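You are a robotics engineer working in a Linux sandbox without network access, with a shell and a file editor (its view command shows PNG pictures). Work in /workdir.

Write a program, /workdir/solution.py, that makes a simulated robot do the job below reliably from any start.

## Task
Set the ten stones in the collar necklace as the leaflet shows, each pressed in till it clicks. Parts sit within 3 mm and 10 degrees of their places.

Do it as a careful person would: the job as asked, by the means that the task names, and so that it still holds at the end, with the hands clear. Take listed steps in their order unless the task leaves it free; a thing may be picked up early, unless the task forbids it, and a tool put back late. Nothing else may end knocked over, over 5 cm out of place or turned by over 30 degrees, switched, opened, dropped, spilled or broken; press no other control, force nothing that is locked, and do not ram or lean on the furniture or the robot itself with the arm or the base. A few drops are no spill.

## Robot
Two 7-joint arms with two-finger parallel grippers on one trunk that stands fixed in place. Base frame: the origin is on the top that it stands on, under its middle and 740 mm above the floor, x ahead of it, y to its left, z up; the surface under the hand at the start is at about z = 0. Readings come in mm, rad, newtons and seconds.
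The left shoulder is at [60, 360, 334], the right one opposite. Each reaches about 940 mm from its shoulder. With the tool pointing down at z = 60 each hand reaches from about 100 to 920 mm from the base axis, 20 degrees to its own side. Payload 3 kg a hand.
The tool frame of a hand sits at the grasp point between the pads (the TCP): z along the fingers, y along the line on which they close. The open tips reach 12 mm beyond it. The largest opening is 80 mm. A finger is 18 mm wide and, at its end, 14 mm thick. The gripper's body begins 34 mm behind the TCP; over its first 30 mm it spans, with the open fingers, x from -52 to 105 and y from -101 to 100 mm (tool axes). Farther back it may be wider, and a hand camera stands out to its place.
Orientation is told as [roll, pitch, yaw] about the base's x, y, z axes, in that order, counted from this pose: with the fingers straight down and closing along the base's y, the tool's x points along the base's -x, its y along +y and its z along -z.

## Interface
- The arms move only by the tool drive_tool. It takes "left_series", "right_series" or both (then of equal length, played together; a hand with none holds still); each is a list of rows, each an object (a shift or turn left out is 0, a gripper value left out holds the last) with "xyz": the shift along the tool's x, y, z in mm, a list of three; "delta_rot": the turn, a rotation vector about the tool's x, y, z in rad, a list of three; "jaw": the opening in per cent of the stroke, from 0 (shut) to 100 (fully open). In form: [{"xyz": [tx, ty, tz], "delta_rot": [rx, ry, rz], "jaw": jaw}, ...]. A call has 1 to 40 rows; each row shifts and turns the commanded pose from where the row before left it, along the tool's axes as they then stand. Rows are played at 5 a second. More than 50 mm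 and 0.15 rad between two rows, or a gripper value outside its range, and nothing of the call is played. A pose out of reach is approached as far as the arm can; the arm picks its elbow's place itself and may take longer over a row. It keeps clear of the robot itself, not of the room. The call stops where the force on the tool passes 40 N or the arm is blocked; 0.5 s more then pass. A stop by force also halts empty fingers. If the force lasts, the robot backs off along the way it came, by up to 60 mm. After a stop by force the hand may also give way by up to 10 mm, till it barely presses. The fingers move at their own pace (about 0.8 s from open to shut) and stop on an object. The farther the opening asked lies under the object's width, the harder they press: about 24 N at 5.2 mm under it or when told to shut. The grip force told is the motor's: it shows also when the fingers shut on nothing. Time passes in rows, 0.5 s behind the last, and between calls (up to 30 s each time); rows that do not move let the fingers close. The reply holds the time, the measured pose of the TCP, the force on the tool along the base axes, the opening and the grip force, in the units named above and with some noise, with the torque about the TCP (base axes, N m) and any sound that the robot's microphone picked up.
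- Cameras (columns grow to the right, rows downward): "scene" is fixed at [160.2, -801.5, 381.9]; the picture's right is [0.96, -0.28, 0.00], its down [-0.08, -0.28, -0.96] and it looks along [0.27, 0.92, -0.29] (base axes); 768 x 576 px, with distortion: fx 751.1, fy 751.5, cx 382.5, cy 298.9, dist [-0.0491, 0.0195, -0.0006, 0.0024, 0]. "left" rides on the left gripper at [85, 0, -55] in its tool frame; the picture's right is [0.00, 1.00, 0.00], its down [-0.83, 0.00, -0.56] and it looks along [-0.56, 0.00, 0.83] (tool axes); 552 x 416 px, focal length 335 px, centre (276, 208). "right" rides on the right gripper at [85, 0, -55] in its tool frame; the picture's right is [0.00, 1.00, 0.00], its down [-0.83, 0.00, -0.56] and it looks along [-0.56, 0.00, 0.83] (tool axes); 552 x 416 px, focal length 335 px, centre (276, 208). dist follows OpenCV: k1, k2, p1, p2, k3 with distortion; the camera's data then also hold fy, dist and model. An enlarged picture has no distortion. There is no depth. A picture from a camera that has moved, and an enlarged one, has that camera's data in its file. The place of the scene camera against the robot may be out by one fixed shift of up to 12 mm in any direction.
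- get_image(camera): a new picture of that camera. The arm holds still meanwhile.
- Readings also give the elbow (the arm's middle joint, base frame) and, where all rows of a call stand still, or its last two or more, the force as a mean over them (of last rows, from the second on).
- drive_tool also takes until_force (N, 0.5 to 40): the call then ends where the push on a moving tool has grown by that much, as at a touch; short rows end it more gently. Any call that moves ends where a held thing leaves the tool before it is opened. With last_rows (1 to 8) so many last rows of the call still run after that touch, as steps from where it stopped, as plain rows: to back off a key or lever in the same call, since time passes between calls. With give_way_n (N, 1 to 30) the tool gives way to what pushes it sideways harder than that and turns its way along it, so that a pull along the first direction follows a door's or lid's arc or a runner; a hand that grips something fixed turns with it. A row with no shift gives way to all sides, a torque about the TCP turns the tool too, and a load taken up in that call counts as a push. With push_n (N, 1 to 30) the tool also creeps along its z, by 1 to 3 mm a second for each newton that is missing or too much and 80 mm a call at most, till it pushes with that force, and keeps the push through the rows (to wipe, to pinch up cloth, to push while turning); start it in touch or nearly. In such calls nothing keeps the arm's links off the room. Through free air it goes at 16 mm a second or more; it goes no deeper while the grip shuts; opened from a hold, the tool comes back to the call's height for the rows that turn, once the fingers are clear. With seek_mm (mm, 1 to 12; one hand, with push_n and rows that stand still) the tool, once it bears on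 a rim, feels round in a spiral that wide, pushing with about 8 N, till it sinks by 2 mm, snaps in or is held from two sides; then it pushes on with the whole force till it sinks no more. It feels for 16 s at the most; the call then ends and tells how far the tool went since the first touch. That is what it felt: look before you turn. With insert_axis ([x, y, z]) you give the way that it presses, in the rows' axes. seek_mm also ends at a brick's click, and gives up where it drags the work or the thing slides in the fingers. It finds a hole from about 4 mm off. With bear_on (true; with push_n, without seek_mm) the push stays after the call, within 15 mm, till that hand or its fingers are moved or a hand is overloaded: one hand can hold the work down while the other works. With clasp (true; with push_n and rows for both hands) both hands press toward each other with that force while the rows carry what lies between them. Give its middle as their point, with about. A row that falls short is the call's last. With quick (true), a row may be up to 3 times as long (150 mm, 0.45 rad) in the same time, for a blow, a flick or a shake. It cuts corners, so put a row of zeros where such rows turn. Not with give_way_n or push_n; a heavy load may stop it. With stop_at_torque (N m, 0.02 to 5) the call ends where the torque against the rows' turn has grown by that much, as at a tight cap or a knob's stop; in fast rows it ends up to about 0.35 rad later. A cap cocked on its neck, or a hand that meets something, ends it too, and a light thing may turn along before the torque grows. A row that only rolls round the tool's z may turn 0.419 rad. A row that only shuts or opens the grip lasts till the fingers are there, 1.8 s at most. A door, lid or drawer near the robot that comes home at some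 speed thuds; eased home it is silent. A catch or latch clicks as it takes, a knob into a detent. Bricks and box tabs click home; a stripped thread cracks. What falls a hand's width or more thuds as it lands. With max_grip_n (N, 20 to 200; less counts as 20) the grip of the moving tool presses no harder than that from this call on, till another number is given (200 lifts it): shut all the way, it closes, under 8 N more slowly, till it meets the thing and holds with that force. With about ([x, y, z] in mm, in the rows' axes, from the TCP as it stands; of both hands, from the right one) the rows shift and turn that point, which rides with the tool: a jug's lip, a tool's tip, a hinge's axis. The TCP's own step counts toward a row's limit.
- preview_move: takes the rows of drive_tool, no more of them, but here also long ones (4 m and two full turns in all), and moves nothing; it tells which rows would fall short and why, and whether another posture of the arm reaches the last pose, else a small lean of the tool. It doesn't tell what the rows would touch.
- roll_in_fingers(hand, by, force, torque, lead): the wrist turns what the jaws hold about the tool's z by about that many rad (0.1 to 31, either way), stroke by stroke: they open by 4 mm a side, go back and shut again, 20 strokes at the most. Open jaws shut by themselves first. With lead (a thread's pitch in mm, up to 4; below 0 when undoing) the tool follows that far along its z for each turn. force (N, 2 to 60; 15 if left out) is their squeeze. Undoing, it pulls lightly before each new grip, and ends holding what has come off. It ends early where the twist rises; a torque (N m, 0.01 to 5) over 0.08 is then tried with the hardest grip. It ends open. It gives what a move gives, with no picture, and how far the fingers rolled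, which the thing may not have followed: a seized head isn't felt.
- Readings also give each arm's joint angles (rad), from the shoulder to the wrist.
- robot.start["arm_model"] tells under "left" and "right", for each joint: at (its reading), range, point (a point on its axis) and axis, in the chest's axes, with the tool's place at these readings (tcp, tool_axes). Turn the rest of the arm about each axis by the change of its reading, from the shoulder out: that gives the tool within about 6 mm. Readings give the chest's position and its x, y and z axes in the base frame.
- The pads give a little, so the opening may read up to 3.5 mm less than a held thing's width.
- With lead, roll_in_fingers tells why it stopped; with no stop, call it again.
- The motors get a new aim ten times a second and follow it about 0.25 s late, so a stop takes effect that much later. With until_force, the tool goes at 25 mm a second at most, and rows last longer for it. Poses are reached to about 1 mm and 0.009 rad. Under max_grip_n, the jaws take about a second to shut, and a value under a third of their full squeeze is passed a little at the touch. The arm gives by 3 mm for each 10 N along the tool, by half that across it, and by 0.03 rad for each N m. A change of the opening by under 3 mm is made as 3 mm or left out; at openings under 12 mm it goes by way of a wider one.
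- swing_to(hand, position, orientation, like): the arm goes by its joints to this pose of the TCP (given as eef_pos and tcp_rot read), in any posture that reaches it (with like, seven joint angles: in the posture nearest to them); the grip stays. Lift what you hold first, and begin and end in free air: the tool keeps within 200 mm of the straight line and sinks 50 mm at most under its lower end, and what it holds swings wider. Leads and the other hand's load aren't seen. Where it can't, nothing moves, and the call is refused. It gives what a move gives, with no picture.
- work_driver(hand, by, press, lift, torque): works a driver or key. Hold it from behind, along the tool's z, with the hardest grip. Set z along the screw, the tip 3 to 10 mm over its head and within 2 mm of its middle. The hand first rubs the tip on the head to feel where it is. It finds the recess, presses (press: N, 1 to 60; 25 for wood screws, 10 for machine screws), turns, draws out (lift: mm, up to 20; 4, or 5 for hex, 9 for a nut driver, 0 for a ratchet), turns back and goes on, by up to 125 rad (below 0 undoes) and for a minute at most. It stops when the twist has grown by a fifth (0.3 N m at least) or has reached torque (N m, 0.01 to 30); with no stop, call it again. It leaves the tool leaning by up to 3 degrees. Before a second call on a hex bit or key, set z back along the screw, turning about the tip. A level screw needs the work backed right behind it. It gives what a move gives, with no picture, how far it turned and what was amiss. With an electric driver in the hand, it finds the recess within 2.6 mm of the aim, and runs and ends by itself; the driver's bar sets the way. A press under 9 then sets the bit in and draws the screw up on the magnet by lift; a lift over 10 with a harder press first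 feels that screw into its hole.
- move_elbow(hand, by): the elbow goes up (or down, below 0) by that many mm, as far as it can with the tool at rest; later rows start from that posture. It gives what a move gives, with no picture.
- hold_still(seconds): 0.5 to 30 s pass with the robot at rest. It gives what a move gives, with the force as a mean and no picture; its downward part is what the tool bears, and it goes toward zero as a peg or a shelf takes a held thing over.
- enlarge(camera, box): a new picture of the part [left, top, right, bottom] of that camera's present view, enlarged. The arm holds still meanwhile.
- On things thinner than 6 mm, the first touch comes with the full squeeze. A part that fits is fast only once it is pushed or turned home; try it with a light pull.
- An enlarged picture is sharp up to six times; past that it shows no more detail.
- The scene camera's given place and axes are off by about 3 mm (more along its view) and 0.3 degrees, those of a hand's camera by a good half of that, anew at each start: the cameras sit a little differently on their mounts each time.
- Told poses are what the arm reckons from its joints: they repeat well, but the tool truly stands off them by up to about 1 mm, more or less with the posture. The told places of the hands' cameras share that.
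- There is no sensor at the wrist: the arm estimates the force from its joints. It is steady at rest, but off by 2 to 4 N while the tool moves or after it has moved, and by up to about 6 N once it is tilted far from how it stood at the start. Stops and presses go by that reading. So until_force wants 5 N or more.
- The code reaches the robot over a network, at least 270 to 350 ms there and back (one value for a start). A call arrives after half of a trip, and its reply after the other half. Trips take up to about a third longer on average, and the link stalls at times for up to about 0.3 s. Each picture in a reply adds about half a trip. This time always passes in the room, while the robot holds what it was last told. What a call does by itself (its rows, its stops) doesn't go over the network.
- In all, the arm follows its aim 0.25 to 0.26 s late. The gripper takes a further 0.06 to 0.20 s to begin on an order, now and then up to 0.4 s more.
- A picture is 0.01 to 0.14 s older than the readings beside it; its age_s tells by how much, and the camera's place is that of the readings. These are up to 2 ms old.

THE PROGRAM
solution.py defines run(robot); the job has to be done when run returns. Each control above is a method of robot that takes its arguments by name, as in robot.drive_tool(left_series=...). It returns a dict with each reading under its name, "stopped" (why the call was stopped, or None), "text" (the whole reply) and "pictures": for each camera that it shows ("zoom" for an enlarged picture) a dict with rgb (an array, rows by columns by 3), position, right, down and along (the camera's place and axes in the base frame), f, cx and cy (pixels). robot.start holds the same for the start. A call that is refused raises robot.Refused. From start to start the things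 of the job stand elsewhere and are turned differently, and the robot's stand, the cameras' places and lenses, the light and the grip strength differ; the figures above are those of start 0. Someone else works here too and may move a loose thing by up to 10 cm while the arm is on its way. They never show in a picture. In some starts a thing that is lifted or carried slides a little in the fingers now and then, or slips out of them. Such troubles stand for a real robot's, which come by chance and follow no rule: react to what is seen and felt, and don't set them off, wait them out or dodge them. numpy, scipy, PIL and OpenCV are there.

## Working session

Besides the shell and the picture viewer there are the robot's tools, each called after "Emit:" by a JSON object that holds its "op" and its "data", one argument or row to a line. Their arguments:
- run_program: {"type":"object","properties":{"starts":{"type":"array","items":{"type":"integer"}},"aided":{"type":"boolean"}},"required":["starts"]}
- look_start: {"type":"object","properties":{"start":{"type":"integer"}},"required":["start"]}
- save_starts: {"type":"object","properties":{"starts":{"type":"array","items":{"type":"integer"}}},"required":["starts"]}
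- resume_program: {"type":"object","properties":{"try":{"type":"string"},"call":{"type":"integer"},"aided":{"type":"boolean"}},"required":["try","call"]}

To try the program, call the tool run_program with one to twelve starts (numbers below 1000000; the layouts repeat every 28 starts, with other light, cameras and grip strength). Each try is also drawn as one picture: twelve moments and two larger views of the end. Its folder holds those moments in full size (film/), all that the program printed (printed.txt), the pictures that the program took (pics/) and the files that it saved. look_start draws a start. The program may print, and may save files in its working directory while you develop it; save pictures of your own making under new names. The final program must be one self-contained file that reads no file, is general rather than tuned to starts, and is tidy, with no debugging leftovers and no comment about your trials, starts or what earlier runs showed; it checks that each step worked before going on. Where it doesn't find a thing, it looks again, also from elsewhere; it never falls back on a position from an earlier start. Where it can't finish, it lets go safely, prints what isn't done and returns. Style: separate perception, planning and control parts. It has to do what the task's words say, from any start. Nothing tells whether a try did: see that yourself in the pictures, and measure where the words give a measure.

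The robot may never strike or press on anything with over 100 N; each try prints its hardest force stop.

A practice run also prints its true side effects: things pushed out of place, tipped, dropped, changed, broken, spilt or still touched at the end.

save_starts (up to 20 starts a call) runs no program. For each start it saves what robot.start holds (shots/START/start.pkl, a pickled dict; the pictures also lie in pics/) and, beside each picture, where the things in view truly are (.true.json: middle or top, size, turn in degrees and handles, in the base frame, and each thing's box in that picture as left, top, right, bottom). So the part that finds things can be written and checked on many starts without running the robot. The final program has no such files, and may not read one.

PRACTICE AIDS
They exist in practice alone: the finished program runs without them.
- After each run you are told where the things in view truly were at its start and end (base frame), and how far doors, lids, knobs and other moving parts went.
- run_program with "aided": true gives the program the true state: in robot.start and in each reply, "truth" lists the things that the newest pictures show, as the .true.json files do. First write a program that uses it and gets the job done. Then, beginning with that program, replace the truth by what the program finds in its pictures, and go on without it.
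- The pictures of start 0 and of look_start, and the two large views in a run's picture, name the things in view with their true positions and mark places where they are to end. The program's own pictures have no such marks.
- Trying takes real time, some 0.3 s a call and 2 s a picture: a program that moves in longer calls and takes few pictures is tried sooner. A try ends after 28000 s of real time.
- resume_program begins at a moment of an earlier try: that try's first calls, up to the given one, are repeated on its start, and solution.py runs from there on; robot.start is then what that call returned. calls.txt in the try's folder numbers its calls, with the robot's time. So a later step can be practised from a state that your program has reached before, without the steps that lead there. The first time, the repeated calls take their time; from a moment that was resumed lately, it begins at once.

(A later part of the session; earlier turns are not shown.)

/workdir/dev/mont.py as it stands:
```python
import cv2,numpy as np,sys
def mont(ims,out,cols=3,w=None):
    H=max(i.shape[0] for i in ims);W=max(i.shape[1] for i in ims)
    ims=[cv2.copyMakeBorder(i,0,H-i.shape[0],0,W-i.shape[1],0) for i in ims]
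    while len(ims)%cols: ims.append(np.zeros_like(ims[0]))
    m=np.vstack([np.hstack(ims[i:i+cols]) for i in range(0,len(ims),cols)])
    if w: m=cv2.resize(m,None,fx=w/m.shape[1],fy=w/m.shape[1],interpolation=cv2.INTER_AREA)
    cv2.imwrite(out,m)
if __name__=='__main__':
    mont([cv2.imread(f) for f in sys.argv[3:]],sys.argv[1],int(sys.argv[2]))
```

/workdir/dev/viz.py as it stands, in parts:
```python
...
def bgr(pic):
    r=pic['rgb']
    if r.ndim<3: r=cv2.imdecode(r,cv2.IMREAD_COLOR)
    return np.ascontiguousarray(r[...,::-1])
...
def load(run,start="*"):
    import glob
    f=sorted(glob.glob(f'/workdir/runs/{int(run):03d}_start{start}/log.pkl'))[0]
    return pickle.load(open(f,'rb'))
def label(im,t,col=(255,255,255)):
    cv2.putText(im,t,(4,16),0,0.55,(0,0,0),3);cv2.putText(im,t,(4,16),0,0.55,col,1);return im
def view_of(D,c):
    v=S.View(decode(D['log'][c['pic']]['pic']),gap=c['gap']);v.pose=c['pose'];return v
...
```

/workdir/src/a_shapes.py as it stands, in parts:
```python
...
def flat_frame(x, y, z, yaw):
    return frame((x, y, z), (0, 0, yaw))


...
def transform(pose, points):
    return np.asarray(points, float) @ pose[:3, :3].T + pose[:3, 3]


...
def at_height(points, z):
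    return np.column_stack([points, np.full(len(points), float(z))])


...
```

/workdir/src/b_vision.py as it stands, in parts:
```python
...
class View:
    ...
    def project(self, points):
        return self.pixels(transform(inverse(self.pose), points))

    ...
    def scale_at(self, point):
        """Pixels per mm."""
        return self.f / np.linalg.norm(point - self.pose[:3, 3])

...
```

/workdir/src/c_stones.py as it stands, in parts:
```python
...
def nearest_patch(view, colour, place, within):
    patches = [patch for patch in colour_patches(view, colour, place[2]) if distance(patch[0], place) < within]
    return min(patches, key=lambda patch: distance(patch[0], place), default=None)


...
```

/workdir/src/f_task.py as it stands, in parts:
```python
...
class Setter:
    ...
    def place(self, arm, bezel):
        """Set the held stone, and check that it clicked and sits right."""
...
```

```bash
cd /workdir/dev && cat > t9.py <<'E'
from viz import *
import glob
tiles=[]
for f in sorted(glob.glob('/workdir/runs/01[23]_start*/log.pkl')):
    D=pickle.load(open(f,'rb'));nf=0
    for c in D['calls']:
        if c['fn']=='measure_lying' and c['args'][0]=='yellow':
            if c['out'] is None:
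                nf+=1
                if nf>12 and nf%8: continue
            v=view_of(D,c);place=c['args'][1];level=c['args'][2]
            p=S.nearest_patch(v,'yellow',np.r_[place[:2],level+11.67],22)
            if p is None: continue
            m=cv2.fillConvexPoly(np.zeros(v.size[::-1],np.uint8),p[1].astype(np.int32),1)>0
            b=(v.log[...,2]-v.log[...,1])[m];r=(v.log[...,0]-v.log[...,1])[m];g=v.log[...,1][m]
            print(f[14:26],'T' if c['out'] is not None else 'f',place[:2].round(),'b',np.percentile(b,[10,25,50,75]).round(2),'r',np.percentile(r,[25,50,75]).round(2),'g',np.percentile(g,[25,50,75]).round(2), 'area',round(m.sum()/v.scale_at(place)**2))
            im=bgr(D['log'][c['pic']]['pic']);cv2.polylines(im,[p[1].astype(np.int32)],True,(255,0,0),1)
            tiles.append(label(cv2.resize(im,(276,208)),('T' if c['out'] is not None else 'f')+f[23:26]))
t=tiles[::2][:30]
while len(t)%6:t.append(t[0]*0)
cv2.imwrite('a.png',np.vstack([np.hstack(t[i:i+6]) for i in range(0,len(t),6)]))
E
python3 t9.py
```

```text
012_start3/l T [399. 144.] b [-2.66 -2.56 -2.11 -1.63] r [0.25 0.27 0.28] g [4.7 5.  5.1] area 412
012_start3/l T [  97. -133.] b [-2.69 -2.43 -1.7  -1.36] r [0.24 0.27 0.32] g [4.83 5.07 5.2 ] area 258
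012_start3/l T [401. 147.] b [-1.85 -1.69 -1.42 -1.3 ] r [0.3  0.32 0.32] g [4.42 4.77 4.9 ] area 224
012_start3/l T [  96. -132.] b [-2.23 -2.1  -1.63 -1.45] r [0.32 0.33 0.38] g [4.46 4.61 4.74] area 223
013_start14/ T [ 369. -189.] b [-2.92 -2.79 -2.46 -2.31] r [0.23 0.24 0.25] g [4.99 5.1  5.16] area 206
013_start14/ T [330. 231.] b [-3.04 -2.99 -2.85 -2.47] r [0.28 0.28 0.29] g [4.99 5.12 5.14] area 228
013_start14/ T [331. 231.] b [-2.01 -1.8  -1.5  -1.26] r [0.3  0.32 0.33] g [4.22 4.53 4.7 ] area 255
013_start14/ T [ 370. -189.] b [-2.1  -1.81 -1.46 -1.3 ] r [0.26 0.28 0.29] g [4.19 4.55 4.73] area 248
013_start18/ T [457. -72.] b [-2.55 -2.21 -2.   -1.36] r [0.23 0.24 0.32] g [4.52 4.94 5.07] area 269
013_start18/ T [322. 329.] b [-2.8  -2.61 -2.47 -1.66] r [0.25 0.26 0.27] g [5.01 5.12 5.18] area 286
013_start18/ f [313. 163.] b [-1.14 -1.07 -0.94 -0.89] r [0.32 0.34 0.38] g [3.98 4.09 4.29] area 151
013_start18/ T [323. 331.] b [-2.06 -1.86 -1.51 -1.39] r [0.25 0.27 0.28] g [4.37 4.67 4.82] area 230
013_start18/ T [460. -71.] b [-2.37 -2.14 -1.82 -1.31] r [0.25 0.27 0.33] g [4.39 4.77 4.95] area 273
013_start24/ T [433. 269.] b [-2.53 -2.22 -1.95 -1.54] r [0.28 0.29 0.34] g [4.71 4.99 5.1 ] area 265
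013_start24/ T [ 228. -127.] b [-2.71 -2.23 -1.79 -1.48] r [0.24 0.26 0.29] g [4.97 5.26 5.32] area 392
013_start24/ f [ 70. 117.] b [-1.24 -1.21 -1.19 -1.04] r [0.2  0.44 0.45] g [4.48 4.56 4.58] area 65
013_start24/ T [436. 270.] b [-2.44 -2.19 -1.64 -1.29] r [0.28 0.3  0.36] g [4.54 4.85 5.  ] area 266
013_start24/ T [ 227. -129.] b [-2.12 -1.95 -1.7  -1.29] r [0.31 0.32 0.33] g [4.2  4.56 4.65] area 250
013_start4/l T [471.  71.] b [-2.79 -2.38 -1.8  -1.12] r [0.18 0.21 0.31] g [4.58 5.08 5.29] area 374
013_start4/l T [ 296. -146.] b [-2.75 -2.41 -1.97 -1.68] r [0.16 0.18 0.2 ] g [5.17 5.29 5.34] area 235
013_start4/l T [473.  74.] b [-2.67 -2.29 -2.04 -1.63] r [0.29 0.3  0.36] g [4.58 4.88 4.99] area 231
013_start4/l T [ 296. -146.] b [-2.06 -1.8  -1.39 -1.29] r [0.21 0.22 0.24] g [4.65 4.91 5.07] area 224
013_start5/l T [ 285. -177.] b [-2.53 -2.18 -1.8  -1.48] r [0.15 0.17 0.19] g [5.22 5.34 5.41] area 238
013_start5/l T [373. 225.] b [-2.6  -2.31 -2.22 -1.93] r [0.19 0.2  0.2 ] g [5.05 5.16 5.2 ] area 207
013_start5/l f [250.  34.] b [-1.51 -1.47 -1.41 -1.04] r [0.35 0.41 0.42] g [4.35 4.42 4.58] area 76
013_start5/l f [193. -47.] b [-1.21 -1.2  -1.18 -1.14] r [0.42 0.43 0.43] g [4.3  4.33 4.35] area 114
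013_start5/l f [323.  82.] b [-1.53 -1.32 -0.89 -0.81] r [0.23 0.29 0.39] g [4.42 4.75 4.99] area 115
013_start5/l f [279.  35.] b [-1.55 -1.43 -0.94 -0.76] r [0.2  0.29 0.41] g [4.43 4.76 5.11] area 195
013_start5/l f [325.  75.] b [-1.45 -1.29 -1.08 -0.77] r [0.21 0.34 0.38] g [4.42 4.51 5.02] area 164
013_start5/l f [249. -28.] b [-1.47 -1.43 -1.19 -0.93] r [0.28 0.36 0.41] g [4.3  4.42 4.65] area 118
013_start5/l f [278.   1.] b [-1.5  -1.46 -1.13 -0.77] r [0.2  0.35 0.41] g [4.37 4.46 4.64] area 138
013_start5/l f [271. -29.] b [-1.47 -1.19 -0.91 -0.86] r [0.26 0.29 0.36] g [4.35 4.5  4.6 ] area 180
013_start5/l f [283. -30.] b [-1.39 -1.21 -0.95 -0.84] r [0.24 0.29 0.37] g [4.49 4.52 4.55] area 269
013_start5/l f [295. -56.] b [-1.47 -1.28 -0.92 -0.84] r [0.26 0.29 0.38] g [4.57 4.7  4.75] area 125
013_start5/l f [301. -55.] b [-1.4  -1.24 -0.97 -0.81] r [0.23 0.3  0.37] g [4.48 4.56 4.61] area 164
013_start5/l f [321. -73.] b [-1.37 -1.01 -0.77 -0.75] r [0.2  0.21 0.32] g [4.58 5.04 5.09] area 168
013_start5/l f [278.  11.] b [-1.4  -1.33 -0.79 -0.76] r [0.22 0.24 0.39] g [4.4  4.59 4.76] area 210
013_start5/l f [324.  88.] b [-1.48 -1.37 -0.97 -0.88] r [0.29 0.32 0.4 ] g [4.32 4.45 4.55] area 157
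013_start5/l f [277.   1.] b [-1.51 -1.48 -1.15 -0.77] r [0.21 0.36 0.41] g [4.3  4.39 4.55] area 140
013_start5/l f [194. -45.] b [-1.2  -1.19 -1.18 -1.14] r [0.42 0.43 0.43] g [4.39 4.41 4.43] area 106
013_start5/l f [271. -29.] b [-1.49 -1.42 -0.92 -0.86] r [0.27 0.3  0.41] g [4.34 4.61 4.65] area 152
013_start9/l T [ 377. -289.] b [-2.59 -2.28 -2.13 -1.82] r [0.25 0.26 0.26] g [5.02 5.14 5.18] area 219
013_start9/l T [514. 219.] b [-2.32 -2.04 -1.86 -1.58] r [0.27 0.3  0.35] g [4.57 4.89 5.  ] area 247
013_start9/l f [406. 298.] b [-1.08 -1.04 -0.91 -0.8 ] r [-0.7  -0.45  0.44] g [4.07 4.14 4.18] area 121
```

View /workdir/dev/a.png

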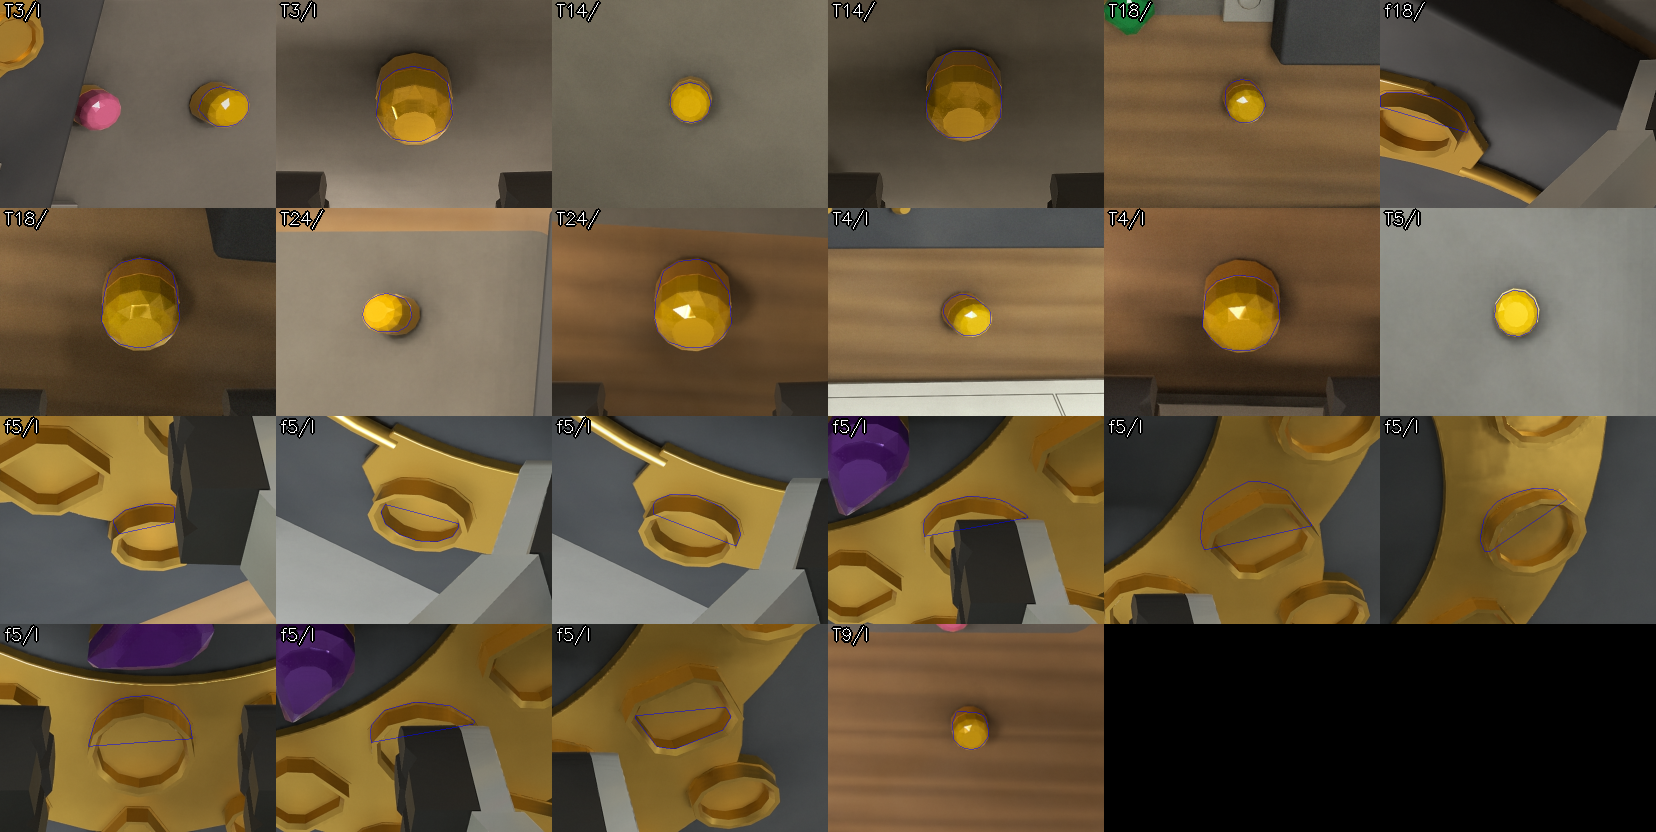

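```bash
cd /workdir/dev && cat > t10.py <<'E'
from viz import *
D=load(13,24);t=[]
col=S.flat_frame(345.19,59.81,0,0.001)
for c in D['calls']:
    if c['fn']=='measure_lying' and c['args'][0]=='green' and c['args'][1][0]>420:
        v=view_of(D,c);im=bgr(D['log'][c['pic']]['pic'])
        for r in S.NECK_CLAMPS:
            for z in (20,36): cv2.polylines(im,[v.project(S.transform(col,S.at_height(r,z))).astype(np.int32)],True,(255,0,0),1)
        t.append(im)
cv2.imwrite('a.png',np.vstack([np.hstack(t[:3]),np.hstack(t[3:6])]))
E
python3 t10.py
```

```text
(no output)
```

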